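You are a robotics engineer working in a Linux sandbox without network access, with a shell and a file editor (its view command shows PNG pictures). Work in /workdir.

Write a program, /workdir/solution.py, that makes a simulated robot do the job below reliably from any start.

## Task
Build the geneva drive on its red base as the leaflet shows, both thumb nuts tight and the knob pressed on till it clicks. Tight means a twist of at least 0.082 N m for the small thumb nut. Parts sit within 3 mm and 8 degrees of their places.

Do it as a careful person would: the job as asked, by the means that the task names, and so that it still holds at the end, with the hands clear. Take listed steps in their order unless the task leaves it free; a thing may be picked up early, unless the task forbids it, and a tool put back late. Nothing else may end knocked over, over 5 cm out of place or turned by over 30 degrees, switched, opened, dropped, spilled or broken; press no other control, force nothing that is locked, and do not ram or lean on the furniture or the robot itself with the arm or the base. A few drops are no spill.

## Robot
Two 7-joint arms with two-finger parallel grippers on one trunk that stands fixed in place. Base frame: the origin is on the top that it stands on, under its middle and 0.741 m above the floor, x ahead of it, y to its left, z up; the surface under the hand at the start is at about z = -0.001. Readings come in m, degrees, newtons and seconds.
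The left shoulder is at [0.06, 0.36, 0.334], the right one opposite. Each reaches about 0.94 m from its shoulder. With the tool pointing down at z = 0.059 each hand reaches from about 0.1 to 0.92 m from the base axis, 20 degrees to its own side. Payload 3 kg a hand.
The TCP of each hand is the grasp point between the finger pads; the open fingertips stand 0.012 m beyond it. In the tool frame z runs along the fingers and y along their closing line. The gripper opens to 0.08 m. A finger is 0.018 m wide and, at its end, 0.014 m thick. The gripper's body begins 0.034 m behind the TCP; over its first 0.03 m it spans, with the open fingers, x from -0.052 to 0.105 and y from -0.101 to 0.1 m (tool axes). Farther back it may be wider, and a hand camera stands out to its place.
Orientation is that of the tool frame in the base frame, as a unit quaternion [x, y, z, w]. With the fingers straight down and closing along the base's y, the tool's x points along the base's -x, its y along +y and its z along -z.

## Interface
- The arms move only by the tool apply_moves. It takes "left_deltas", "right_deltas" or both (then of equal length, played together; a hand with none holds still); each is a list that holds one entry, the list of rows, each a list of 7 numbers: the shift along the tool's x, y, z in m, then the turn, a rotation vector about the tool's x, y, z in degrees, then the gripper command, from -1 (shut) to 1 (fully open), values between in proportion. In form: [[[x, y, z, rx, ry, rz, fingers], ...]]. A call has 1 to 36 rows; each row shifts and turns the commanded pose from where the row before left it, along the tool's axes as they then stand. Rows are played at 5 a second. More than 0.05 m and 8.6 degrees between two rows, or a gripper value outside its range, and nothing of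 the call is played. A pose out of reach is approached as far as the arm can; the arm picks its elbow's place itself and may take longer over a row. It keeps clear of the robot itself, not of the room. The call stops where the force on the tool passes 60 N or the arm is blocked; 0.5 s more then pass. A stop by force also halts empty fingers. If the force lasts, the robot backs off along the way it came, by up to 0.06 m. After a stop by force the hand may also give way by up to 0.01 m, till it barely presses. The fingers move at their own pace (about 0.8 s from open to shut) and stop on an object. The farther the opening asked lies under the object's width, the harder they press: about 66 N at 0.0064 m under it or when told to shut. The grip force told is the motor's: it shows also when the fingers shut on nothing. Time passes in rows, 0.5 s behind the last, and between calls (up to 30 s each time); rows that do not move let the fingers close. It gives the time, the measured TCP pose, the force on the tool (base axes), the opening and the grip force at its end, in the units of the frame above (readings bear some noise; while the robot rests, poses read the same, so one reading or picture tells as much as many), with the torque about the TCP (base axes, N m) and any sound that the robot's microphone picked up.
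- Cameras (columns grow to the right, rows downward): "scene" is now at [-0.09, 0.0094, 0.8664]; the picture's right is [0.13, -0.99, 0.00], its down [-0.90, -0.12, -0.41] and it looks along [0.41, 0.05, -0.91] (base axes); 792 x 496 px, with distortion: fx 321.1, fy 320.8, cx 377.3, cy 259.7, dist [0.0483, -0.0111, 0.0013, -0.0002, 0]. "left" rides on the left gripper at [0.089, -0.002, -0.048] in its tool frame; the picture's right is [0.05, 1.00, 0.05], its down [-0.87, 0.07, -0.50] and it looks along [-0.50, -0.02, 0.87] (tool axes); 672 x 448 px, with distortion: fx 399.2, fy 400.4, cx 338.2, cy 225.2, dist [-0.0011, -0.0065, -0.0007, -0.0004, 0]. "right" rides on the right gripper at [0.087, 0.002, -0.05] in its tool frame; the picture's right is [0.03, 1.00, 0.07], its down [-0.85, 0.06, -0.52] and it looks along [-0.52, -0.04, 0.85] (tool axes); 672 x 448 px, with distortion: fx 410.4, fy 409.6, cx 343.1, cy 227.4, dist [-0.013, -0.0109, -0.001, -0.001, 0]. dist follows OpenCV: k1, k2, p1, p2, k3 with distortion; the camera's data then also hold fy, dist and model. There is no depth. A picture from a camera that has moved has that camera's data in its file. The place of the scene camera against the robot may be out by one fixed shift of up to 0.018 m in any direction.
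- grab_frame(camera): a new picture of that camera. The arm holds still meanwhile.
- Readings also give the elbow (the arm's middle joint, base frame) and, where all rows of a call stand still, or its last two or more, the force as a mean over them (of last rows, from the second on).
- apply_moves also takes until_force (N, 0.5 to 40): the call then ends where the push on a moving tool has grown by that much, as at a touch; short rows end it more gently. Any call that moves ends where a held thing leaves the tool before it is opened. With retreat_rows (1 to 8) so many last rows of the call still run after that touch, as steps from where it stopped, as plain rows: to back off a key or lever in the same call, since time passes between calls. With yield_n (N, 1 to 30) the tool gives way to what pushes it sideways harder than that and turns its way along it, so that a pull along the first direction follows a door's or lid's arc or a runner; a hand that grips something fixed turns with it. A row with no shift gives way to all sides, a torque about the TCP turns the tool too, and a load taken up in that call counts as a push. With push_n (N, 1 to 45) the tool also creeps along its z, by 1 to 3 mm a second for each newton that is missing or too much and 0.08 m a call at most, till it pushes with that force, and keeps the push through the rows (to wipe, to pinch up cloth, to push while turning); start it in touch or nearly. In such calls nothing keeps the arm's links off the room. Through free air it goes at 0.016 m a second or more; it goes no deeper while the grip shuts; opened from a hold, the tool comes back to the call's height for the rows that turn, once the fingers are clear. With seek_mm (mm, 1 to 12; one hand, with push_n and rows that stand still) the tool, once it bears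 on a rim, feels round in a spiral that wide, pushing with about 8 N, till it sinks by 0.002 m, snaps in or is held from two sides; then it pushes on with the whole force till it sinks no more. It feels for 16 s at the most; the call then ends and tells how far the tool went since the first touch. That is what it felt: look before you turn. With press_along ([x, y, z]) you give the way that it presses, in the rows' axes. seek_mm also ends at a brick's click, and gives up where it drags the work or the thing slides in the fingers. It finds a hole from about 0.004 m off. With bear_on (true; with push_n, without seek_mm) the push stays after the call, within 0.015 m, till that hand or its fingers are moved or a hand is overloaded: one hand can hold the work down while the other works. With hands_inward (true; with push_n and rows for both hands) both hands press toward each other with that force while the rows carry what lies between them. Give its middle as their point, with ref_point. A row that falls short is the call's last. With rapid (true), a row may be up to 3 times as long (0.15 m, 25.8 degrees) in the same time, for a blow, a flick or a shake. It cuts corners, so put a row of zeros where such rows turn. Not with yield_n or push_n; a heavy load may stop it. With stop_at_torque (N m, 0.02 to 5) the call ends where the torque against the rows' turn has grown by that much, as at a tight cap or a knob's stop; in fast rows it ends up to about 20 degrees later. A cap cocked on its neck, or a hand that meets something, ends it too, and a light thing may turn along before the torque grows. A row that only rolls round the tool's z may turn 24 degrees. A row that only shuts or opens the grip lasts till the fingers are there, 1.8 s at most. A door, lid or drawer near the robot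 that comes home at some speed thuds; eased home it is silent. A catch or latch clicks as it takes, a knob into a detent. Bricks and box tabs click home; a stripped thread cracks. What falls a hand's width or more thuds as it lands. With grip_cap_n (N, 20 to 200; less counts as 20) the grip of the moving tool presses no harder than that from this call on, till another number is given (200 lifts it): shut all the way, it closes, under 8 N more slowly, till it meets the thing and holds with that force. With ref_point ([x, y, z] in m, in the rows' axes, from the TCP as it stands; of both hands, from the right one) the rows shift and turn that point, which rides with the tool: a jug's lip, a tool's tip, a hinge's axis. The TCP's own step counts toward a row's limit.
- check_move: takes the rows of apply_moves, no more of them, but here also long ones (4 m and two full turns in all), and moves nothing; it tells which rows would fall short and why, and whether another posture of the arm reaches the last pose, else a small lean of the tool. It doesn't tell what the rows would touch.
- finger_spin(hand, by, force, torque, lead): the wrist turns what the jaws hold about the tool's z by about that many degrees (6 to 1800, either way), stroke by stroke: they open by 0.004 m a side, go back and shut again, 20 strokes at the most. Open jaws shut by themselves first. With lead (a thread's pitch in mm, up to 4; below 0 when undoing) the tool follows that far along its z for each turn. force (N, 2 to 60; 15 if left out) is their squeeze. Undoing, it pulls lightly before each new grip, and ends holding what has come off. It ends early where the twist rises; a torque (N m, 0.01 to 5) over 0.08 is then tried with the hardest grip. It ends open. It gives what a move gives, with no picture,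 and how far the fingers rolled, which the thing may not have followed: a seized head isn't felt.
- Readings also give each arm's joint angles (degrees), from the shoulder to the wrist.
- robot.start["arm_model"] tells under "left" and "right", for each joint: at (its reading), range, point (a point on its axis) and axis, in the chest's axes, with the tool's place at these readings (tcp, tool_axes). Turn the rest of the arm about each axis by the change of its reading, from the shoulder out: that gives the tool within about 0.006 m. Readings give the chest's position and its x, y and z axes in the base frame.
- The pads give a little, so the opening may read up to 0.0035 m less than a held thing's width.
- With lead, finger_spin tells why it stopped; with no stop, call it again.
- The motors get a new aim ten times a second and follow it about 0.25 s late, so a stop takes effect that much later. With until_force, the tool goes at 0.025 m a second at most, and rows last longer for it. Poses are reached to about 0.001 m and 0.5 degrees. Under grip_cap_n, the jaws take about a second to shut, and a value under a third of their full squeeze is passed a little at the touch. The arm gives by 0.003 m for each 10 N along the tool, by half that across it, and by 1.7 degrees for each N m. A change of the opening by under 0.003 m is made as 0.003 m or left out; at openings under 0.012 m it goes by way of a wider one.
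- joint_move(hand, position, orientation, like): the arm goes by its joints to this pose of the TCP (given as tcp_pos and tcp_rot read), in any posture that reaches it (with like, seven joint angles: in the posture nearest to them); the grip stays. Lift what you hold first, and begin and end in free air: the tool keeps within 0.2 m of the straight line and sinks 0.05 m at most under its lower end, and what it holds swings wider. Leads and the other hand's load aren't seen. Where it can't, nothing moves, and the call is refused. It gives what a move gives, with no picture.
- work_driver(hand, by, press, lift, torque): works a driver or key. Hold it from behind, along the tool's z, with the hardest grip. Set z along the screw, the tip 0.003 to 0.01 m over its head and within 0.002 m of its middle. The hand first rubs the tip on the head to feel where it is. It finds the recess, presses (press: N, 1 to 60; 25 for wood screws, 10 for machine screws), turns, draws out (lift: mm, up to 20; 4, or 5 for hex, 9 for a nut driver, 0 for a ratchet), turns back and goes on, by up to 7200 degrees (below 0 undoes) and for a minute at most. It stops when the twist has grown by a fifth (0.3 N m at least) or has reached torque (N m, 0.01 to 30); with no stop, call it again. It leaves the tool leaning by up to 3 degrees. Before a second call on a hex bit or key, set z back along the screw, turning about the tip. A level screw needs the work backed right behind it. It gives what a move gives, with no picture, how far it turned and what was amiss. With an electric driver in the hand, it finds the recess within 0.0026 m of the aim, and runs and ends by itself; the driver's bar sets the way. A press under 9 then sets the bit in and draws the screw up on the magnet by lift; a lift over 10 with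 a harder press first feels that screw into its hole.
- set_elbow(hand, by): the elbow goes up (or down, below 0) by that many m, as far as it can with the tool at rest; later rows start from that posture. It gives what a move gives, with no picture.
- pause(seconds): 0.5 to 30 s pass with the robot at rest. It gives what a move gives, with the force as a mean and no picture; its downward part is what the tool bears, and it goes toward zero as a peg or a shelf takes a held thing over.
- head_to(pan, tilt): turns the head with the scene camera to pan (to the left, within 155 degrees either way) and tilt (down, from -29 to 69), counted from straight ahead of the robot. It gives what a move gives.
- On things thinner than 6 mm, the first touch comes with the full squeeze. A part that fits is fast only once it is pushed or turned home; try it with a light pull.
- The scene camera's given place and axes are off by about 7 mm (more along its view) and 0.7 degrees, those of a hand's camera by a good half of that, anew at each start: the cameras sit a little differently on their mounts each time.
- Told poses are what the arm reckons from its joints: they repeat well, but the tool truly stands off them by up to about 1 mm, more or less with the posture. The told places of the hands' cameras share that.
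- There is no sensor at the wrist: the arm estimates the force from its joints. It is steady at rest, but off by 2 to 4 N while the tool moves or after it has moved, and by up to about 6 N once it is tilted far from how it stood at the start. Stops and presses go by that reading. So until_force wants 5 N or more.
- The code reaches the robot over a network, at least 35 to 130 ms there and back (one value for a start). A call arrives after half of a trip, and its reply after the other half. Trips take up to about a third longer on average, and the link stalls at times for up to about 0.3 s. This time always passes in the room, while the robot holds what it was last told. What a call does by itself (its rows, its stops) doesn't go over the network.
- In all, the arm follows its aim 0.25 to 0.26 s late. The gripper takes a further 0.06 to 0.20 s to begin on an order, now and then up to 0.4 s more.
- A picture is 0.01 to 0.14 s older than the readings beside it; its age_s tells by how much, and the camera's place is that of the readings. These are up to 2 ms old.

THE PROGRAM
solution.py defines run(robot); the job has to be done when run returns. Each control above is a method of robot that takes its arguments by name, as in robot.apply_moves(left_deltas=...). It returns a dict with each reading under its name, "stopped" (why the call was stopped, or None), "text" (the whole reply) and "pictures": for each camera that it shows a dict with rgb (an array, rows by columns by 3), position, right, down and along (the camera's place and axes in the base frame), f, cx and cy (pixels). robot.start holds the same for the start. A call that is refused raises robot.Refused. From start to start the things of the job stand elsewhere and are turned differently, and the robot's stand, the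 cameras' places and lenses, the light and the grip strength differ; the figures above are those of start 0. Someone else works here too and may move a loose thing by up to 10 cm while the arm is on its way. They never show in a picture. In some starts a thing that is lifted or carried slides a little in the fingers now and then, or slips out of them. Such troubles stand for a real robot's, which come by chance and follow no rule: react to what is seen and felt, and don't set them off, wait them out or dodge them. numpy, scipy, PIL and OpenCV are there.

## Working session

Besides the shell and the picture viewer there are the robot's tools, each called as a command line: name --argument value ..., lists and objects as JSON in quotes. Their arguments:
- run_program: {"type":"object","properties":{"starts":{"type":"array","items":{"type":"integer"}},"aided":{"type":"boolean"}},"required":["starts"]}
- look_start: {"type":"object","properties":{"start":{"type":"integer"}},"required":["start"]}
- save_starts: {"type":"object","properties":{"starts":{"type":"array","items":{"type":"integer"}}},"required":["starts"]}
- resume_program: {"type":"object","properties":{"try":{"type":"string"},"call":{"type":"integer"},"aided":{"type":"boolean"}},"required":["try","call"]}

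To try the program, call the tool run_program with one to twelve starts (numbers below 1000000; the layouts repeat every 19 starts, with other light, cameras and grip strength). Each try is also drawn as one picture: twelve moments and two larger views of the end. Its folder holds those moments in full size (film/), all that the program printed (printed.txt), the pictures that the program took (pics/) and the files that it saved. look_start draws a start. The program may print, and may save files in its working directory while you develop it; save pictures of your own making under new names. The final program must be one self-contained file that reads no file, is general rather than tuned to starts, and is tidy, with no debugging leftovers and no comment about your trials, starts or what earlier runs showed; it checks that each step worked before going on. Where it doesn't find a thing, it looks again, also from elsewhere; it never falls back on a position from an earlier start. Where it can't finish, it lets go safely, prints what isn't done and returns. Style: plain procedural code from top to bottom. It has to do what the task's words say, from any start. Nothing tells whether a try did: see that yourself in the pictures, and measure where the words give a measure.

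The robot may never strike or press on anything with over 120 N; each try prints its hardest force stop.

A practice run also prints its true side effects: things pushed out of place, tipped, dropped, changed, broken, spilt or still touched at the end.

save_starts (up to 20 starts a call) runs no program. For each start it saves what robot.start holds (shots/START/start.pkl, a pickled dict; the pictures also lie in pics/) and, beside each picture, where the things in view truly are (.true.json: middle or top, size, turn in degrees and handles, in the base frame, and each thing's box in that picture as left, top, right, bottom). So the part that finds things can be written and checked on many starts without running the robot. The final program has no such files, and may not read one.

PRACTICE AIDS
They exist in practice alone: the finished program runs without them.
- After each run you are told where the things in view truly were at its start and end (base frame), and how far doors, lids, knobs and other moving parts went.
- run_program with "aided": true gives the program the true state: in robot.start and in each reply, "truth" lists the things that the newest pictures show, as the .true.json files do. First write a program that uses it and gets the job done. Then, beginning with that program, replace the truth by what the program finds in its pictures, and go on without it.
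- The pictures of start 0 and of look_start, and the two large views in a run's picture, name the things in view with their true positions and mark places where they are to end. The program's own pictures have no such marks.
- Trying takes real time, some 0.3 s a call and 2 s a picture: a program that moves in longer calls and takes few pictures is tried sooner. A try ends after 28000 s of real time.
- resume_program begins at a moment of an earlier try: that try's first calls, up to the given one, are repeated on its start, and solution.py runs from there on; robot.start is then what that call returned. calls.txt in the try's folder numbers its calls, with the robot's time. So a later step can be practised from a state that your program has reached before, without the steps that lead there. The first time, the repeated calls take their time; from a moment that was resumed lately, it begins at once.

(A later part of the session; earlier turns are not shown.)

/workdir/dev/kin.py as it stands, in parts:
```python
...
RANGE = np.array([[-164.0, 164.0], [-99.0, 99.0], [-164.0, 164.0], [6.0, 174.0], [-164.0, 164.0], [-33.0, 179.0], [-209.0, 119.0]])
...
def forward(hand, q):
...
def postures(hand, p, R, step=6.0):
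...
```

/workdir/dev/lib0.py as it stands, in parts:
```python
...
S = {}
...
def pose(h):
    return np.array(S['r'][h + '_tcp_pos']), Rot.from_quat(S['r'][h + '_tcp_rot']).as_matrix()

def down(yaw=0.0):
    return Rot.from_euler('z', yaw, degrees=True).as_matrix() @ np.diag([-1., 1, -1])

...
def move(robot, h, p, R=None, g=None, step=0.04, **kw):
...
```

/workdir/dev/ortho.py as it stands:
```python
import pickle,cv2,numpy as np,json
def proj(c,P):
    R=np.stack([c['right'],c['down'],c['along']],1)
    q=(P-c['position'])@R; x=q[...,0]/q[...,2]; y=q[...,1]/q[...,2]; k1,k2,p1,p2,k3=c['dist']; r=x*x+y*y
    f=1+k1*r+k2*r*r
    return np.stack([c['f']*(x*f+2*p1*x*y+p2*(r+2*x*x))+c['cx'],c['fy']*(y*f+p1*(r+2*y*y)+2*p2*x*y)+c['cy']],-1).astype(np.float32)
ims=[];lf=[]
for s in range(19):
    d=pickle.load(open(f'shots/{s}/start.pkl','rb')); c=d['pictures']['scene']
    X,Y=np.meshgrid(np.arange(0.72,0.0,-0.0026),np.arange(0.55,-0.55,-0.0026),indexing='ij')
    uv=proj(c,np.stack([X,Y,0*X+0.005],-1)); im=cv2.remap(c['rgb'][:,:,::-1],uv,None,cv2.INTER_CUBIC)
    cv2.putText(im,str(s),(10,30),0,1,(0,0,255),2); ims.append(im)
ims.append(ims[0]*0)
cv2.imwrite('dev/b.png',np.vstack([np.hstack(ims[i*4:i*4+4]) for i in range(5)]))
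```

View /workdir/dev/b.png

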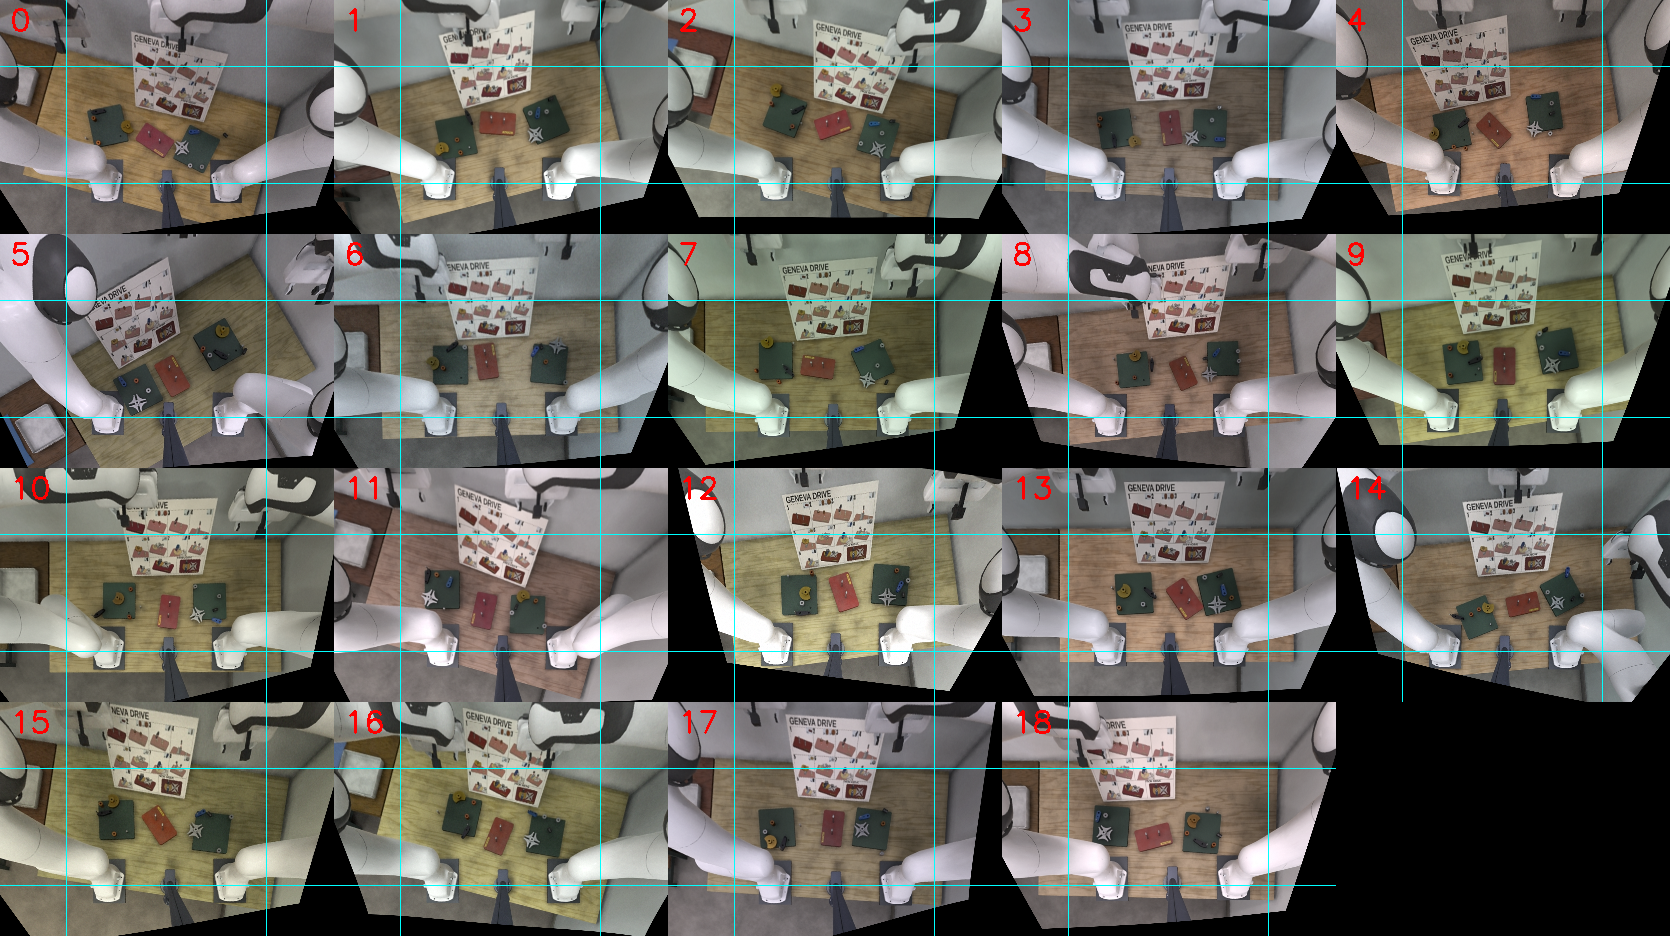

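```bash
cd /workdir; cat > dev/ex3.py <<'EOF'

import time
np.set_printoptions(precision=4, suppress=True, linewidth=200)
def joints(h): return np.array(S['r'][h + '_joint angles'])
def best(h, p, R):
    Q = postures(h, np.array(p, float), R, 1.5)
    if not len(Q): return None
    margin = np.minimum(Q - RANGE[:, 0], RANGE[:, 1] - Q)
    el = forward(h, Q)[3][0]
    cost = (np.clip(25 - margin, 0, None) ** 2).sum(1) / 100 - 20 * el[:, 2] + np.abs(Q[:, [2, 4]]).sum(1) / 100
    return Q[cost.argmin()]
def jm(robot, h, p, R, q=None):
    q = best(h, p, R) if q is None else q
    if q is None: print('no ik', p); return
    t0, T0 = time.time(), S['r']['time']; q0 = joints(h)
    try:
        S['r'] = robot.joint_move(hand=h, position=[float(v) for v in p], orientation=[float(v) for v in Rot.from_matrix(R).as_quat()], like=[float(v) for v in q])
    except robot.Refused as e:
        print('refused', p, q.round(0), e); return
    print('jm', p, 'err', (pose(h)[0] - p) * 1000, 'q', q.round(0), 'dq', (joints(h) - q).round(1), 'max travel', np.abs(q - q0).max().round(), 'T', round(S['r']['time'] - T0, 1), round(time.time() - t0, 1), S['r']['stopped'])
def am(robot, h, p, R, **kw):
    t0, T0 = time.time(), S['r']['time']
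    move(robot, h, p, R, **kw)
    print('am', p, 'err', (pose(h)[0] - p) * 1000, 'q', joints(h), 'F', S['r'][h + '_contact_force'], 'T', round(S['r']['time'] - T0, 1), round(time.time() - t0, 1))

def run(robot):
    S['r'] = robot.start
    h = 'left'
    jm(robot, 'right', [0.35, -0.4, 0.35], down(0))
    print(S['r']['text'])
    jm(robot, h, [0.35, 0.2, 0.35], down(0))
    jm(robot, h, [0.29, 0.0, 0.2], down(-50))
    for i in range(3):
        S['r'] = robot.apply_moves(left_deltas=[[[0, 0, 0, 0, 0, 0, 1]] * 5]); print(pose(h)[0], joints(h))
    for i in range(3):
        S['r'] = robot.apply_moves(left_deltas=[[[0.0003, 0, 0, 0, 0, 0, 1]]]); print(pose(h)[0], joints(h))
    S['r'] = robot.pause(seconds=1); print(pose(h)[0], joints(h))
    am(robot, h, [0.29, 0, 0.12], down(-50))
    S['r'] = robot.pause(seconds=1); print(pose(h)[0], joints(h))
    am(robot, h, [0.29, 0, 0.12], down(-50))
    am(robot, h, [0.29, 0, 0.12], down(-50))
    am(robot, h, [0.29, 0, 0.2], down(-50))
    jm(robot, h, [0.29, 0.0, 0.2], down(40))
    jm(robot, h, [0.29, 0.0, 0.2], down(-200))
    jm(robot, h, [0.29, 0.0, 0.2], down(40))
    for yaw in (0, 90, 180, -90):
        jm(robot, h, [0.227, 0.301, 0.12], down(yaw))
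        if np.linalg.norm(pose(h)[0] - [0.227, 0.301, 0.12]) < 0.01:
            am(robot, h, [0.227, 0.301, 0.04], down(yaw))
            am(robot, h, [0.227, 0.301, 0.12], down(yaw))
        jm(robot, h, [0.4, 0.3, 0.2], down(yaw))
    jm(robot, h, [0.4, 0.1, 0.15], down(0))
    r = robot.check_move(left_deltas=[[[0.4, 0, 0, 0, 0, 0, 1]]]); print(r)
    r = robot.check_move(left_deltas=[[[0.04, 0, 0, 0, 0, 0, 1]]]); print(r['text'])
    jm(robot, h, [0.3, 0.5, 0.35], down(30))
    h = 'right'
    jm(robot, h, [0.227, 0.301, 0.12], down(80))
    am(robot, h, [0.227, 0.301, 0.04], down(80))
    am(robot, h, [0.227, 0.301, 0.12], down(80))
    jm(robot, h, [0.23, 0.40, 0.12], down(80))
    am(robot, h, [0.23, 0.40, 0.04], down(80))
    am(robot, h, [0.23, 0.40, 0.12], down(80))
    jm(robot, h, [0.45, -0.1, 0.08], down(0))
    jm(robot, h, [0.45, -0.1, 0.03], down(0))
    jm(robot, h, [0.45, -0.1, 0.02], down(0))
    jm(robot, h, [0.45, -0.1, 0.014], down(0))
    jm(robot, h, [0.45, -0.1, 0.008], down(0))
    print(S['r']['text'])
    am(robot, h, [0.45, -0.1, 0.03], down(0))
    am(robot, h, [0.45, -0.1, 0.0], down(0), until_force=6, step=0.002)
    print(S['r']['text'])
    S['r'] = robot.pause(seconds=1); print(pose(h)[0], S['r'][h + '_contact_force'])
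    am(robot, h, [0.45, -0.1, 0.08], down(0))
EOF
cat dev/lib0.py dev/kin.py dev/ex3.py > solution.py
```

```text
(no output)
```

run_program --starts '[9]' --aided true

```text
start 9: the program ran to its end; ended at 80 s after 45 calls; force stops 0; side effects: none; picture: runs/005_start9/film.png
truly, at the start (base frame, m): model base middle [0.288, -0.01, 0.04], turned -180.0 degrees; short collar middle [0.388, 0.308, 0.017], turned 62.0 degrees; tall collar middle [0.227, 0.301, 0.023], turned 145.0 degrees; drive arm middle [0.317, 0.16, 0.032], turned 112.0 degrees; drive pin middle [0.262, 0.138, 0.024], turned 121.0 degrees; lock cam middle [0.393, 0.232, 0.023], turned -94.0 degrees; star wheel middle [0.288, -0.285, 0.022], turned 80.0 degrees; blue crank middle [0.357, -0.356, 0.022], turned 82.0 degrees; small thumb nut middle [0.466, -0.21, 0.02], turned 173.0 degrees; small thumb nut middle [0.385, -0.224, 0.02], turned 171.0 degrees; crank knob middle [0.503, -0.249, 0.007], turned 30.0 degrees; geneva drive leaflet middle [0.606, 0.04, 0.131], turned -82.0 degrees; star board middle [0.378, -0.318, 0.005], turned -79.0 degrees; cam board middle [0.31, 0.236, 0.005], turned -83.0 degrees
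truly, at the end (base frame, m): model base middle [0.288, -0.01, 0.04], turned -180.0 degrees; short collar middle [0.388, 0.308, 0.017], turned 62.0 degrees; tall collar middle [0.227, 0.301, 0.023], turned 145.0 degrees; drive arm middle [0.336, 0.094, 0.02], turned 154.0 degrees; drive pin middle [0.262, 0.138, 0.024], turned 121.0 degrees; lock cam middle [0.393, 0.232, 0.023], turned -94.0 degrees; star wheel middle [0.288, -0.285, 0.022], turned 80.0 degrees; blue crank middle [0.357, -0.356, 0.022], turned 82.0 degrees; small thumb nut middle [0.466, -0.21, 0.02], turned 173.0 degrees; small thumb nut middle [0.385, -0.224, 0.02], turned 171.0 degrees; crank knob middle [0.503, -0.249, 0.007], turned 30.0 degrees; geneva drive leaflet middle [0.606, 0.04, 0.131], turned -82.0 degrees; star board middle [0.378, -0.318, 0.005], turned -79.0 degrees; cam board middle [0.31, 0.236, 0.005], turned -83.0 degrees
4 -0.1  0.2  0.1 -0.1 -0.1 -0.2] max travel 1.0 T 0.8 0.4 None
jm [0.45, -0.1, 0.008] err [ 0.2 -0.2  2.3] q [ 34.  28.  -0. 140.   0.  12.  34.] dq [-0.1 -0.4  0.   0.2 -0.2  0.3 -0.1] max travel 1.0 T 0.9 0.5 None
time: 73.1
left_tcp_pos: [0.2999, 0.4999, 0.3495]
left_tcp_rot: [-0.26, 0.966, 0.002, 0.0]
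left_contact_force: [1.7, 0.7, -1.8]
left_ft_torque: [0.03, 0.21, 0.08]
left_finger_gap: 0.0799
left_grasp_force: 0.0
left_joint angles: [-30.7, -52.8, 0.4, 159.9, 0.2, 72.8, -0.4]
left_elbow: [-0.113, 0.257, 0.591]
right_tcp_pos: [0.4502, -0.1002, 0.0103]
right_tcp_rot: [-0.002, 1.0, 0.0, 0.0]
right_contact_force: [-1.9, -0.1, 4.6]
right_ft_torque: [0.09, 0.09, 0.06]
right_finger_gap: 0.0799
right_grasp_force: 0.1
right_joint angles: [33.7, 27.7, -0.1, 140.3, 0.1, 12.1, 33.4]
right_elbow: [0.243, -0.2378, 0.576]
chest position: [-0.0002, -0.0, 0.3339]
chest axes: [[1.0, 0.0, 0.0001], [0.0, 1.0, 0.0], [-0.0001, 0.0, 1.0]]
head pan, tilt: [0.9, 64.7]
am [0.45, -0.1, 0.03] err [-0.8 -0.2 -2.4] q [ 33.9  24.6  -0.2 141.3   0.2  14.   33.9] F [-0.3, 1.1, -1.2] T 0.8 0.5
stopped stopped in row 11 (right hand): the force on the tool changed by as much as was asked; the commanded pose now lies on the row's line, as far along as the tool got
am [0.45, -0.1, 0.0] err [ 1.  -0.1 10.6] q [ 33.8  27.7  -0.1 140.1   0.3  12.2  33.7] F [0.2, 0.9, 0.2] T 2.8 1.7
time: 76.7
left_tcp_pos: [0.2999, 0.4999, 0.3495]
left_tcp_rot: [-0.26, 0.966, 0.002, 0.0]
left_contact_force: [1.7, 0.7, -2.0]
left_ft_torque: [0.03, 0.22, 0.08]
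left_finger_gap: 0.0799
left_grasp_force: 0.2
left_joint angles: [-30.7, -52.8, 0.4, 159.9, 0.2, 72.8, -0.4]
left_elbow: [-0.113, 0.257, 0.591]
right_tcp_pos: [0.451, -0.1001, 0.0106]
right_tcp_rot: [0.003, 1.0, 0.0, 0.0]
right_contact_force: [0.2, 0.9, 0.2]
right_ft_torque: [-0.4, 0.09, 0.03]
right_finger_gap: 0.0799
right_grasp_force: 0.1
right_joint angles: [33.8, 27.7, -0.1, 140.1, 0.3, 12.2, 33.7]
right_elbow: [0.2428, -0.2378, 0.5749]
right joints allow a turn about the tool's z of: [130.0, -290.0]
chest position: [-0.0002, -0.0, 0.3339]
chest axes: [[1.0, 0.0, 0.0], [0.0, 1.0, 0.0], [0.0, 0.0, 1.0]]
head pan, tilt: [0.9, 64.7]
stopped in row 11 (right hand): the force on the tool changed by as much as was asked; the commanded pose now lies on the row's line, as far along as the tool got
[ 0.4509 -0.1     0.0106] [0.0, 0.4, 0.0]
am [0.45, -0.1, 0.08] err [-0.6  0.2 -0.5] q [ 33.8  15.8  -0.1 143.2   0.   20.9  33.5] F [-0.7, 1.5, -0.7] T 1.2 0.6
```

```bash
cd /workdir; cat runs/004*/printed.txt | grep -v -E "^(chest|head|left_|right_(elbow|joint|finger|grasp|tcp_rot))" | cut -c1-420
```

```text
cat: 'runs/004*/printed.txt': No such file or directory
```

```bash
cd /workdir; cat runs/005*/printed.txt | grep -v -E "^(chest|head|left_|right_|time)" | cut -c1-330 | head -64
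```

```text
jm [0.35, -0.4, 0.35] err [-0.6 -0.5 -0.1] q [ -9. -49.   1. 158.   1.  71.  -8.] dq [ 0.4 -0.1 -0.5  0.2 -0.4 -0.1  0.3] max travel 50.0 T 2.2 1.2 None
jm [0.35, 0.2, 0.35] err [-0.2  0.2  0.2] q [ 29. -41.  -0. 153.  -0.  68.  29.] dq [-1.5 -0.1  1.3 -0.   1.   0.1 -0.9] max travel 43.0 T 2.0 1.0 None
jm [0.29, 0.0, 0.2] err [-0.3 -0.1 -0.2] q [ 61.  -8.  -3. 150.  -1.  38.   8.] dq [-2.3 -0.   2.4  0.1  0.2 -0.3 -0.3] max travel 33.0 T 1.7 0.9 None
[ 0.2897 -0.      0.1998] [ 58.5  -8.1  -1.1 150.2  -0.4  37.7   7.7]
[0.2897 0.0001 0.1998] [ 58.5  -8.1  -1.1 150.2  -0.4  37.7   7.7]
[ 0.2897 -0.      0.1998] [ 58.5  -8.1  -1.1 150.2  -0.4  37.7   7.7]
[0.2897 0.0001 0.1998] [ 58.5  -8.1  -1.1 150.2  -0.4  37.7   7.7]
[0.2897 0.0001 0.1998] [ 58.5  -8.1  -1.1 150.2  -0.4  37.7   7.7]
[0.2899 0.001  0.2   ] [ 58.5  -8.3  -1.1 150.3  -0.4  37.6   7.6]
[0.2899 0.0009 0.2001] [ 58.5  -8.3  -1.1 150.3  -0.4  37.7   7.6]
am [0.29, 0, 0.12] err [-0.6  0.2 -0.1] q [ 57.9   4.3  -0.4 151.2   0.3  24.9   7.1] F [0.5, 1.4, 0.2] T 1.3 0.6
[0.2893 0.0005 0.1201] [ 57.9   4.3  -0.4 151.3   0.2  24.9   7.2]
am [0.29, 0, 0.12] err [ 0.4 -0.5  0.1] q [ 57.8   4.3  -0.3 151.3   0.9  24.4   6.5] F [-0.4, 1.4, 0.3] T 0.8 0.6
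am [0.29, 0, 0.12] err [-0.7 -0.7  0.1] q [ 58.1   4.2  -0.5 151.6  -0.2  23.9   8.2] F [0.6, 0.7, -0.5] T 0.8 0.4
am [0.29, 0, 0.2] err [ 0.4  0.3 -0.1] q [ 57.4  -8.1   0.  150.    0.1  38.1   7.2] F [1.1, -0.1, -2.0] T 1.0 0.5
jm [0.29, 0.0, 0.2] err [0.  0.3 0.1] q [ 52.  -8.   6. 150.   1.  38.  96.] dq [-3.7 -0.1  3.7  0.   0.8  0.1 -0.6] max travel 89.0 T 2.9 1.5 None
jm [0.29, 0.0, 0.2] err [-0.5 -0.3 -0.3] q [  61.   -8.   -3.  150.   -1.   38. -142.] dq [ 2.5 -0.  -2.5  0.  -0.3 -0.2  0.3] max travel 238.0 T 6.3 3.4 None
jm [0.29, 0.0, 0.2] err [ 0.   0.2 -0.2] q [ 52.  -8.   6. 150.   1.  38.  96.] dq [-1.5 -0.1  1.5  0.2  0.3 -0.4 -0.5] max travel 238.0 T 6.4 3.4 None
refused [0.227, 0.301, 0.12] [  91.  -15.  -58.  168.  147.  -24. -115.] it found no way there; nothing moved
jm [0.4, 0.3, 0.2] err [-0.1  0.3 -0.3] q [  9. -23.   1. 164.   1.  38.  10.] dq [ 0.2  0.1 -0.2 -0.1  0.1  0.1 -0.1] max travel 86.0 T 2.9 1.5 None
refused [0.227, 0.301, 0.12] [ -52.  -15.   58.  168. -146.  -24. -116.] it found no way there; nothing moved
jm [0.4, 0.3, 0.2] err [-0.1  0.3 -0.4] q [  0. -23.  11. 164.   7.  39.  95.] dq [-1.8 -0.   2.1 -0.1  1.1  0.2 -0.5] max travel 86.0 T 2.9 1.4 None
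refused [0.227, 0.301, 0.12] [ -52.  -15.   58.  168. -146.  -24.  -26.] it found no way there; nothing moved
jm [0.4, 0.3, 0.2] err [0.1 0.  0.1] q [   9.  -23.    1.  164.    1.   38. -170.] dq [-0.3  0.   0.4 -0.   0.3  0.  -0.2] max travel 265.0 T 7.1 3.6 None
refused [0.227, 0.301, 0.12] [ -52.  -15.   58.  168. -146.  -24.   64.] it found no way there; nothing moved
jm [0.4, 0.3, 0.2] err [0.  0.1 0. ] q [  9. -23.   1. 164.   1.  38. -80.] dq [ 0.3  0.  -0.3 -0.  -0.2  0.1  0.4] max travel 90.0 T 3.0 1.5 None
jm [0.4, 0.1, 0.15] err [0.  0.1 0.2] q [ 73.  -1. -36. 151.  -1.  29.  38.] dq [-8.2 -0.   8.3  0.1  0.1 -0.2  0.2] max travel 118.0 T 3.6 1.8 None
{'stopped': None, 'text': "left hand would fall short: row 1 (row 1: the arm would meet the robot's body; short by 0.016 m and 0.0 degrees; no clear posture reaches the last pose from here; it does with the tool turned by [-11.0, 11.0, 0.0] degrees about the base axes)", 'left hand would fall short': "row 1 (row 1: the arm would
every row is in reach
jm [0.3, 0.5, 0.35] err [-0.3  0.1 -0.5] q [-31. -53.   1. 160.   1.  73.  -1.] dq [ 0.6 -0.1 -0.5  0.1 -0.6 -0.1  0.5] max travel 96.0 T 3.8 1.9 None
refused [0.227, 0.301, 0.12] [76. 38.  0. 96. -0. 46. -4.] it found no way there; nothing moved
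am [0.227, 0.301, 0.04] err [  7.6 -46.1  20.5] q [ 44.9  43.9  31.  104.5 -32.7  40.9  19.4] F [0.7, 0.4, -0.3] T 4.6 2.4
am [0.227, 0.301, 0.12] err [  8.1 -46.3 -59.6] q [ 44.9  43.9  31.  104.5 -32.8  40.8  19.5] F [0.6, 0.7, -0.5] T 0.9 0.7
refused [0.23, 0.4, 0.12] [77. 58.  0. 59. -0. 63. -2.] it found no way there; nothing moved
am [0.23, 0.4, 0.04] err [   5.1 -145.3   20.4] q [ 44.9  43.9  31.  104.5 -32.8  40.8  19.5] F [0.5, 0.6, -0.4] T 0.8 0.4
am [0.23, 0.4, 0.12] err [   5.1 -145.3  -59.6] q [ 44.9  43.9  31.  104.5 -32.8  40.8  19.5] F [0.4, 0.5, -0.4] T 0.9 0.4
jm [0.45, -0.1, 0.08] err [0.4 0.9 0. ] q [ 34.  16.  -0. 143.   0.  21.  34.] dq [-0.4  0.1  0.3 -0.1 -0.1 -0.  -0.1] max travel 39.0 T 2.6 1.6 None
jm [0.45, -0.1, 0.03] err [ 0.  -0.6 -0.4] q [ 34.  24.  -0. 141.   0.  14.  34.] dq [-0.4  0.1  0.3  0.1 -0.1 -0.3 -0.2] max travel 8.0 T 1.8 1.1 None
jm [0.45, -0.1, 0.02] err [-0.1 -0.7  0.7] q [ 34.  26.  -0. 141.   0.  13.  34.] dq [-0.4 -0.1  0.2  0.1 -0.1 -0.  -0.2] max travel 2.0 T 0.8 0.4 None
jm [0.45, -0.1, 0.014] err [ 0.1 -0.4  0.5] q [ 34.  27.  -0. 140.   0.  13.  34.] dq [-0.4 -0.1  0.2  0.1 -0.1 -0.1 -0.2] max travel 1.0 T 0.8 0.4 None
jm [0.45, -0.1, 0.008] err [ 0.2 -0.2  2.3] q [ 34.  28.  -0. 140.   0.  12.  34.] dq [-0.1 -0.4  0.   0.2 -0.2  0.3 -0.1] max travel 1.0 T 0.9 0.5 None
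am [0.45, -0.1, 0.03] err [-0.8 -0.2 -2.4] q [ 33.9  24.6  -0.2 141.3   0.2  14.   33.9] F [-0.3, 1.1, -1.2] T 0.8 0.5
stopped stopped in row 11 (right hand): the force on the tool changed by as much as was asked; the commanded pose now lies on the row's line, as far along as the tool got
am [0.45, -0.1, 0.0] err [ 1.  -0.1 10.6] q [ 33.8  27.7  -0.1 140.1   0.3  12.2  33.7] F [0.2, 0.9, 0.2] T 2.8 1.7
right joints allow a turn about the tool's z of: [130.0, -290.0]
stopped in row 11 (right hand): the force on the tool changed by as much as was asked; the commanded pose now lies on the row's line, as far along as the tool got
[ 0.4509 -0.1     0.0106] [0.0, 0.4, 0.0]
am [0.45, -0.1, 0.08] err [-0.6  0.2 -0.5] q [ 33.8  15.8  -0.1 143.2   0.   20.9  33.5] F [-0.7, 1.5, -0.7] T 1.2 0.6
```

```bash
cd /workdir; cat > dev/t2.py <<'EOF'
import pickle,cv2,numpy as np,json
exec(open('dev/ortho.py').read().split('ims=')[0])
np.set_printoptions(precision=2,suppress=True,linewidth=220,sign=' ',floatmode='fixed')
def ch(v):
    l=np.log(np.asarray(v,float)+6); return np.stack([l[...,0]-l[...,1],l[...,1]-l[...,2],l[...,1]],-1)
A=[]
for s in range(38):
    d=pickle.load(open(f'shots/{s}/start.pkl','rb')); c=d['pictures']['scene']; im=c['rgb']
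    T={t['name']:t for t in json.load(open(f'shots/{s}/pics/000_scene.true.json'))['things']}
    def at(p,r):
        u,v=proj(c,np.array(p,float)).round().astype(int); return np.median(ch(im[v-r:v+r+1,u-r:u+r+1]).reshape(-1,3),0)
    C=ch(cv2.GaussianBlur(im,(0,0),1)); ok=(im.max(2)<245)&(im.min(2)>60)
    g=np.median(C[ok],0)
    for i in range(6):
        g=np.median(C[ok&(np.linalg.norm(C[...,:2]-g[:2],axis=2)<0.06)],0)
    wood=at([0.12,0.0,0],12); 
    g[2]=wood[2]
    b=T.get('cam board',T.get('star board'))
    row=[g,wood-g,at(b['centre'],20)-g,at(T['model base']['centre'][:2]+[0.01],14)-g]
    A.append(np.concatenate(row))
    if s%3==0: print(s,*row)
A=np.array(A);print(A.min(0));print(A.mean(0));print(A.max(0))
EOF
python3 dev/t2.py
```

```text
0 [ 0.04 -0.03  4.80] [ 0.14  0.35  0.00] [-0.18  0.07 -0.59] [ 0.59 -0.09 -0.65]
3 [ 0.00 -0.03  4.63] [ 0.10  0.13  0.00] [-0.17  0.08 -0.57] [ 0.48 -0.02 -0.52]
6 [-0.04 -0.02  4.90] [ 0.10  0.18  0.00] [-0.15  0.07 -0.74] [ 0.50  0.12 -0.74]
9 [-0.06  0.10  4.70] [ 0.09  0.30  0.00] [-0.18  0.07 -0.48] [ 0.53  0.02 -0.68]
12 [ 0.01  0.03  4.84] [ 0.04  0.23  0.00] [-0.18  0.07 -0.67] [ 0.61  0.05 -0.47]
15 [ 0.01  0.10  4.84] [ 0.04  0.28  0.00] [-0.18  0.10 -0.78] [ 0.58  0.31 -0.60]
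18 [ 0.05 -0.01  4.86] [ 0.09  0.15  0.00] [-0.16  0.05 -0.72] [ 0.51  0.02 -0.49]
21 [-0.05  0.01  4.84] [ 0.06  0.28  0.00] [-0.18  0.11 -0.62] [ 0.56  0.01 -0.61]
24 [-0.06 -0.03  4.58] [ 0.13  0.15  0.00] [-0.17  0.06 -0.44] [ 0.60 -0.07 -0.47]
27 [ 0.00  0.03  4.83] [ 0.08  0.39  0.00] [-0.21  0.09 -0.73] [ 0.55  0.04 -0.70]
30 [ 0.00  0.05  4.77] [ 0.11  0.11  0.00] [-0.15  0.04 -0.63] [ 0.59  0.07 -0.57]
33 [ 0.07 -0.01  4.80] [ 0.08  0.24  0.00] [-0.16  0.08 -0.74] [ 0.57 -0.06 -0.77]
36 [ 0.01  0.02  4.65] [ 0.14  0.25  0.00] [-0.18  0.11 -0.42] [ 0.60  0.10 -0.63]
[-0.08 -0.05  4.49  0.04  0.10  0.00 -0.23  0.04 -0.85  0.45 -0.11 -0.84]
[-0.00  0.02  4.75  0.12  0.21  0.00 -0.18  0.10 -0.58  0.57  0.08 -0.61]
[ 0.07  0.10  5.00  0.19  0.39  0.00 -0.15  0.17 -0.34  0.73  0.32 -0.34]
```

```bash
cd /workdir; mkdir -p src; cat > src/00_head.py <<'EOF'
"""Builds the geneva drive on its red base, in the order of the leaflet.

Lengths are in metres and angles in degrees unless a name says otherwise.
A pose is a 4 x 4 matrix in the base frame.
"""
from types import SimpleNamespace

import cv2
import numpy as np
from scipy import ndimage
from scipy.optimize import minimize
from scipy.spatial.transform import Rotation

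HANDS = ('left', 'right')
UP = np.array([0.0, 0.0, 1.0])
MM = 0.001

world = SimpleNamespace()  # all that is known about this start; run() fills it


class Trouble(Exception):
    """A step did not work."""
EOF
cat > src/10_geom.py <<'EOF'
# ---------------------------------------------------------------- poses and pictures

def turn(axis, degrees):
    """Rotation matrix (or a stack of them) about the x, y or z axis (0, 1, 2)."""
    angle = np.radians(np.asarray(degrees, float))
    c, s = np.cos(angle), np.sin(angle)
    i, j = (axis + 1) % 3, (axis + 2) % 3
    R = np.zeros(angle.shape + (3, 3))
    R[..., axis, axis] = 1
    R[..., i, i], R[..., i, j], R[..., j, i], R[..., j, j] = c, -s, s, c
    return R


def pose(position=(0, 0, 0), R=np.eye(3)):
    T = np.eye(4)
    T[:3, :3], T[:3, 3] = R, position
    return T


def spin(degrees):
    return pose(R=turn(2, degrees))


def inverse(T):
    return pose(-T[:3, 3] @ T[:3, :3], T[:3, :3].T)


def shifted(T, by):
    return pose(by) @ T


def carried(T, points):
    return np.asarray(points) @ T[:3, :3].T + T[:3, 3]


def nudge(step):
    """Pose from a shift and a rotation vector in radians."""
    return pose(step[:3], cv2.Rodrigues(np.asarray(step[3:6], float))[0])


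def rotation_vector(R):
    return Rotation.from_matrix(R).as_rotvec()


def length(v):
    return np.sqrt((np.asarray(v) ** 2).sum(-1))


def unit(v):
    return v / np.maximum(length(v), 1e-12)[..., None]


def angle_between(a, b):
    return np.degrees(np.arccos(np.clip(unit(a) @ unit(b), -1, 1)))


def heading(v):
    return np.degrees(np.arctan2(v[1], v[0]))


def wrapped(degrees, period=360):
    return (degrees + period / 2) % period - period / 2


def make_view(picture):
    """A picture with its camera pose and its colours as logarithms, so that light cancels out."""
    U, _, V = np.linalg.svd(np.stack([picture[axis] for axis in ('right', 'down', 'along')], 1))
    told = pose(picture['position'], U @ V)
    rgb = picture['rgb'].astype(np.float32)
    return SimpleNamespace(
        told=told, pose=told, rgb=rgb, tone=np.log(cv2.GaussianBlur(rgb, (0, 0), 0.7) + 6),
        K=np.array([[picture['f'], 0, picture['cx']],
                    [0, picture.get('fy', picture['f']), picture['cy']], [0, 0, 1]]),
        dist=np.array(picture.get('dist', np.zeros(5)), float))


def project(view, points):
    """Pixels of points in the base frame."""
    q = (points - view.pose[:3, 3]) @ view.pose[:3, :3]
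    depth = np.maximum(q[..., 2], 0.55 * np.hypot(q[..., 0], q[..., 1]) + 1e-9)
    x, y = q[..., 0] / depth, q[..., 1] / depth
    k1, k2, p1, p2, k3 = view.dist
    r = x * x + y * y
    stretch = 1 + r * (k1 + r * (k2 + r * k3))
    u = x * stretch + 2 * p1 * x * y + p2 * (r + 2 * x * x)
    v = y * stretch + 2 * p2 * x * y + p1 * (r + 2 * y * y)
    return np.stack([u * view.K[0, 0] + view.K[0, 2], v * view.K[1, 1] + view.K[1, 2]], -1)


def on_level(view, pixels, z):
    """Where the rays through these pixels meet the height z."""
    flat = cv2.undistortPoints(np.array(pixels, float).reshape(-1, 1, 2), view.K, view.dist)[:, 0]
    rays = np.c_[flat, np.ones(len(flat))] @ view.pose[:3, :3].T
    return view.pose[:3, 3] + rays * ((z - view.pose[2, 3]) / np.minimum(rays[:, 2:], -0.01))


def in_picture(view, pixels, border=2):
    height, width = view.rgb.shape[:2]
    return ((pixels > border) & (pixels < [width - 1 - border, height - 1 - border])).all(-1)


def sample(image, pixels):
    """Values of an image at a 2-D array of pixels."""
    return cv2.remap(image, pixels.astype(np.float32), None, cv2.INTER_LINEAR,
                     borderMode=cv2.BORDER_REPLICATE)


def hue_of(tone):
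    """Red over green and green over blue."""
    return tone[..., :2] - tone[..., 1:]


def level_grid(xs, ys, z):
    x, y = np.meshgrid(xs, ys, indexing='ij')
    return np.stack([x, y, np.full(x.shape, z)], -1)


def patches(mask, least):
    """The connected parts of a mask with at least so many cells, the largest first."""
    labels, _ = ndimage.label(mask)
    sizes = np.bincount(labels.ravel())[1:]
    return [labels == i + 1 for i in np.argsort(-sizes) if sizes[i] >= least]
EOF
cat > src/40_room.py <<'EOF'
# ---------------------------------------------------------------- the room, from the scene camera

LEAFLET_HALF_WIDTH, LEAFLET_HEIGHT, LEAFLET_LEAN, LEAFLET_DEPTH = 0.21, 0.265, 0.139, 0.2


def grey_of(view):
    """The camera's colour cast: the commonest hue of the bright pixels (robot, walls, paper)."""
    hues = hue_of(view.tone)[(view.rgb.max(2) < 245) & (view.rgb.min(2) > 50)]
    grey = np.median(hues, 0)
    for _ in range(6):
        off = length(hues - grey)
        grey = np.median(hues[off <= max(0.06, np.percentile(off, 5))], 0)
    return grey


def rectangle_pose(points):
    """Pose of the smallest rectangle round level points, with x along its longer side."""
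    middle, (a, b), angle = cv2.minAreaRect(np.float32(points[:, :2] / MM))
    return pose([middle[0] * MM, middle[1] * MM, world.table], turn(2, angle + 90 * (b > a)))


def find_leaflet(view):
    """Pose of the middle of the leaflet's lower edge, with x toward its back."""
    across = np.linspace(-0.95, 0.95, 12)[:, None] * [0, LEAFLET_HALF_WIDTH, 0]
    slope, side = np.array([LEAFLET_LEAN, 0, LEAFLET_HEIGHT]), np.array([0, LEAFLET_HALF_WIDTH, 0])
    upward = np.linspace(0.05, 0.95, 9)[:, None] * slope
    rim = np.concatenate([across, across + slope, upward + side, upward - side])
    outward = np.repeat(unit(np.array([-slope, slope, side, -side])), [12, 12, 9, 9], 0)
    paper = cv2.morphologyEx(view.tone[..., 2], cv2.MORPH_CLOSE, np.ones((7, 7)))

    def contrast(places, yaw, gap):
        inner, outer = (sample(paper, project(view, places[:, None] + (rim + s * outward) @ turn(2, yaw).T))
                        for s in (-gap, gap))
        return np.tanh((inner - outer) / 0.15).mean(1)

    places = level_grid(np.arange(0.3, 0.7, 0.012), np.arange(-0.4, 0.4, 0.012), world.table).reshape(-1, 3)
    yaws = np.arange(-60, 61, 3.0)
    scores = np.array([contrast(places, yaw, 0.012) for yaw in yaws])
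    i, j = np.unravel_index(scores.argmax(), scores.shape)
    places = places[j] + level_grid(*[np.arange(-0.015, 0.015, 0.003)] * 2, 0).reshape(-1, 3)
    yaws = yaws[i] + np.arange(-3, 4)
    scores = np.array([contrast(places, yaw, 0.007) for yaw in yaws])
    i, j = np.unravel_index(scores.argmax(), scores.shape)
    return pose(places[j], turn(2, yaws[i])), scores.max()


def find_walls(grid, wood):
    """The walls along the table's far and right edges, each as (outward normal, distance)."""
    rim = grid[wood & ~ndimage.binary_erosion(wood)]
    inside = grid[wood][::5]
    best, most = None, -1
    for yaw in np.arange(-44, 45):
        normals = np.array([[1, 0, 0], [0, -1, 0]]) @ turn(2, yaw).T
        distances = np.percentile(inside @ normals.T, 99.6, axis=0)
        along = (np.abs(rim @ normals.T - distances) < 0.008).sum()
        if along > most:
            best, most = list(zip(normals, distances)), along
    return best


def read_room(view):
    """Finds the leaflet, the walls, the two boards and the base. Tells whether all were seen."""
    cell = 0.004
    grid = level_grid(np.arange(-0.3, 1.1, cell), np.arange(-1.0, 1.0, cell), world.table + 0.006)
    pixels = project(view, grid)
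    tone = sample(cv2.GaussianBlur(view.tone, (0, 0), 1.0), pixels)
    hue = hue_of(tone) - grey_of(view)
    world.leaflet, clearness = find_leaflet(view)
    local = carried(inverse(world.leaflet), grid)
    ahead = ((grid[..., 0] > 0) & (grid[..., 0] < 0.65) & (np.abs(grid[..., 1]) < 0.6)
             & ((local[..., 0] < 0) | (np.abs(local[..., 1]) > LEAFLET_HALF_WIDTH)))
    green, red = ahead & (hue[..., 0] < -0.09), ahead & (hue[..., 0] > 0.33)
    bare = ahead & ~green & ~red & (np.abs(grid[..., 1]) < 0.25)
    world.wood = np.median(hue[bare], 0)
    wood = (length(hue - world.wood) < 0.5 * length(world.wood)) & in_picture(view, pixels)
    wood &= tone[..., 1] > np.median(tone[bare, 1]) - 0.6
    wood &= (local[..., 0] < 0) | (np.abs(local[..., 1]) > LEAFLET_HALF_WIDTH)
    world.walls = find_walls(grid, np.any(patches(ndimage.binary_opening(wood, iterations=2), 1500), 0))
    boards, bases = (patches(ndimage.binary_opening(mask, iterations=2), area / cell ** 2)
                     for mask, area in ((green, 0.015), (red, 0.012)))
    world.boards = [rectangle_pose(grid[patch]) for patch in boards[:2]]
    if bases:
        world.base = rectangle_pose(grid[bases[0]])
    return bool(bases) and len(boards) >= 2 and clearness > 0.4
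EOF
cat > dev/load.py <<'EOF'
import glob,pickle,json,sys,time
for _f in sorted(glob.glob('/workdir/src/[0-8]*.py')):
    exec(compile(open(_f).read(),_f,'exec'))
np.set_printoptions(precision=3,suppress=True,linewidth=200)
def tile(ims,n):
    ims=list(ims)
    while len(ims)%n: ims.append(ims[0]*0)
    return np.vstack([np.hstack(ims[i:i+n]) for i in range(0,len(ims),n)])
EOF
cat > dev/t3.py <<'EOF'
exec(open('/workdir/dev/load.py').read())
ims=[]
for s in range(38):
    d=pickle.load(open(f'shots/{s}/start.pkl','rb')); v=make_view(d['pictures']['scene'])
    T={t['name']:t for t in json.load(open(f'shots/{s}/pics/000_scene.true.json'))['things']}
    world.table=-0.005
    t0=time.time(); ok=read_room(v); t0=time.time()-t0
    L=T['geneva drive leaflet']
    print(s,ok,round(t0,1),round(find_leaflet(v)[1],2),'leaf',carried(inverse(world.leaflet),L['centre'])[:2],round(wrapped(heading(world.leaflet[:,0])-L['yaw']-90)),'base',(world.base[:2,3]-T['model base']['centre'][:2])*1000//1,round(wrapped(heading(world.base[:,0])-T['model base']['yaw'],180)),'walls',round(heading(world.walls[0][0])),np.array([w[1] for w in world.walls]))
    im=v.rgb[:,:,::-1].astype(np.uint8).copy()
    for n,dd in world.walls:
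        t=np.cross(n,UP); P=n*dd+np.linspace(-0.8,0.8,50)[:,None]*t
        cv2.polylines(im,[project(v,P).astype(np.int32)],False,(0,0,255),2)
    for b in world.boards:
        cv2.polylines(im,[project(v,carried(b,[[.11,.1,.012],[-.11,.1,.012],[-.11,-.1,.012],[.11,-.1,.012]])).astype(np.int32)],True,(0,255,255),2)
    ims.append(cv2.resize(im,None,fx=.4,fy=.4,interpolation=cv2.INTER_AREA))
cv2.imwrite('dev/a.png',tile(ims[:20],5))
EOF
python3 dev/t3.py
```

```text
0 True 0.8 0.93 leaf [0.104 0.   ] 0 base [-10.   4.] -1 walls -15 [0.616 0.538]
1 True 0.8 0.8 leaf [ 0.086 -0.003] -1 base [ 3. 10.] -1 walls 13 [0.702 0.741]
2 True 0.8 0.82 leaf [0.088 0.   ] -1 base [ 3. -8.] 1 walls -14 [0.702 0.574]
3 True 0.8 0.89 leaf [ 0.082 -0.001] 0 base [6. 1.] 0 walls -3 [0.725 0.647]
4 True 0.8 0.73 leaf [0.051 0.025] -3 base [ 35. -15.] -1 walls 10 [0.76  0.745]
5 True 0.7 0.71 leaf [0.093 0.014] 1 base [  3. -11.] 0 walls 30 [0.605 0.912]
6 True 0.8 0.73 leaf [ 0.088 -0.005] 0 base [-1.  3.] 1 walls 1 [0.692 0.689]
7 True 0.8 0.89 leaf [ 0.1   -0.013] 0 base [-10.  15.] 0 walls 1 [0.715 0.612]
8 True 0.8 0.8 leaf [ 0.112 -0.006] 1 base [-14.  -5.] 0 walls 6 [0.677 0.765]
9 True 0.8 0.78 leaf [0.067 0.002] 0 base [22.  2.] 0 walls 9 [0.738 0.776]
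10 True 0.8 0.84 leaf [0.101 0.006] 1 base [-5. -8.] -1 walls 1 [0.667 0.683]
11 True 0.8 0.97 leaf [0.081 0.013] -1 base [  6. -12.] -1 walls -16 [0.646 0.523]
12 True 0.8 0.91 leaf [0.084 0.007] 0 base [13. -6.] -1 walls 7 [0.727 0.765]
13 True 0.8 0.96 leaf [0.069 0.008] -1 base [21. -6.] 0 walls -1 [0.731 0.734]
14 True 0.8 0.97 leaf [0.088 0.015] 0 base [  2. -14.] 0 walls 5 [0.678 0.8  ]
15 True 0.8 0.9 leaf [0.077 0.005] 0 base [  7. -12.] 0 walls -8 [0.744 0.626]
16 True 0.8 0.47 leaf [ 0.076 -0.135] 0 base [  7. -11.] 0 walls -14 [0.719 0.604]
17 True 0.7 0.83 leaf [0.092 0.005] 0 base [-4. -5.] 0 walls -3 [0.721 0.635]
18 True 0.7 0.69 leaf [0.071 0.009] 3 base [ 23. -14.] 0 walls -1 [0.741 0.622]
19 True 0.7 0.69 leaf [0.082 0.001] 0 base [12. -3.] -1 walls -15 [0.655 0.559]
20 True 0.8 0.72 leaf [ 0.087 -0.005] 2 base [2. 6.] 0 walls 15 [0.708 0.781]
21 True 0.8 0.85 leaf [ 0.074 -0.009] -1 base [16.  3.] 1 walls -15 [0.715 0.562]
22 True 0.8 0.62 leaf [0.1   0.011] 0 base [ -4. -12.] 0 walls -3 [0.722 0.674]
23 True 0.8 0.57 leaf [ 0.073 -0.005] -2 base [20. 10.] -1 walls 11 [0.753 0.722]
24 True 0.8 0.95 leaf [0.09 0.01] 0 base [ 7. -6.] -1 walls 30 [0.6   0.899]
25 True 0.8 0.55 leaf [ 0.082 -0.003] -1 base [4. 2.] 1 walls 1 [0.701 0.693]
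26 True 0.8 0.87 leaf [ 0.085 -0.014] 0 base [ 2. 11.] 0 walls 0 [0.724 0.612]
27 True 0.8 0.9 leaf [0.084 0.019] -1 base [  9. -12.] -1 walls 5 [0.709 0.777]
28 True 0.7 0.61 leaf [0.087 0.   ] 1 base [ 7. -9.] 1 walls 11 [0.734 0.814]
29 True 0.8 0.83 leaf [0.074 0.01 ] 1 base [19. -6.] -1 walls 1 [0.693 0.678]
30 True 0.8 0.86 leaf [ 0.073 -0.001] 0 base [14. -6.] 0 walls -15 [0.661 0.526]
31 True 0.8 0.88 leaf [ 0.091 -0.009] 0 base [2. 5.] 1 walls 8 [0.716 0.765]
32 True 0.8 0.88 leaf [0.087 0.01 ] -1 base [ 3. -5.] 0 walls -1 [0.715 0.728]
33 True 0.8 0.95 leaf [ 0.08  -0.004] -1 base [8. 9.] 0 walls 5 [0.687 0.764]
34 True 0.7 0.82 leaf [ 0.091 -0.031] 2 base [ 7. 26.] 0 walls -9 [0.734 0.57 ]
35 True 0.7 0.84 leaf [ 0.082 -0.   ] 0 base [19. -6.] 0 walls -14 [0.715 0.571]
36 True 0.7 0.9 leaf [ 0.117 -0.011] 0 base [-13.  11.] 1 walls -3 [0.694 0.595]
37 True 0.7 0.87 leaf [0.091 0.005] 1 base [ 1. -9.] 0 walls -2 [0.704 0.593]
```

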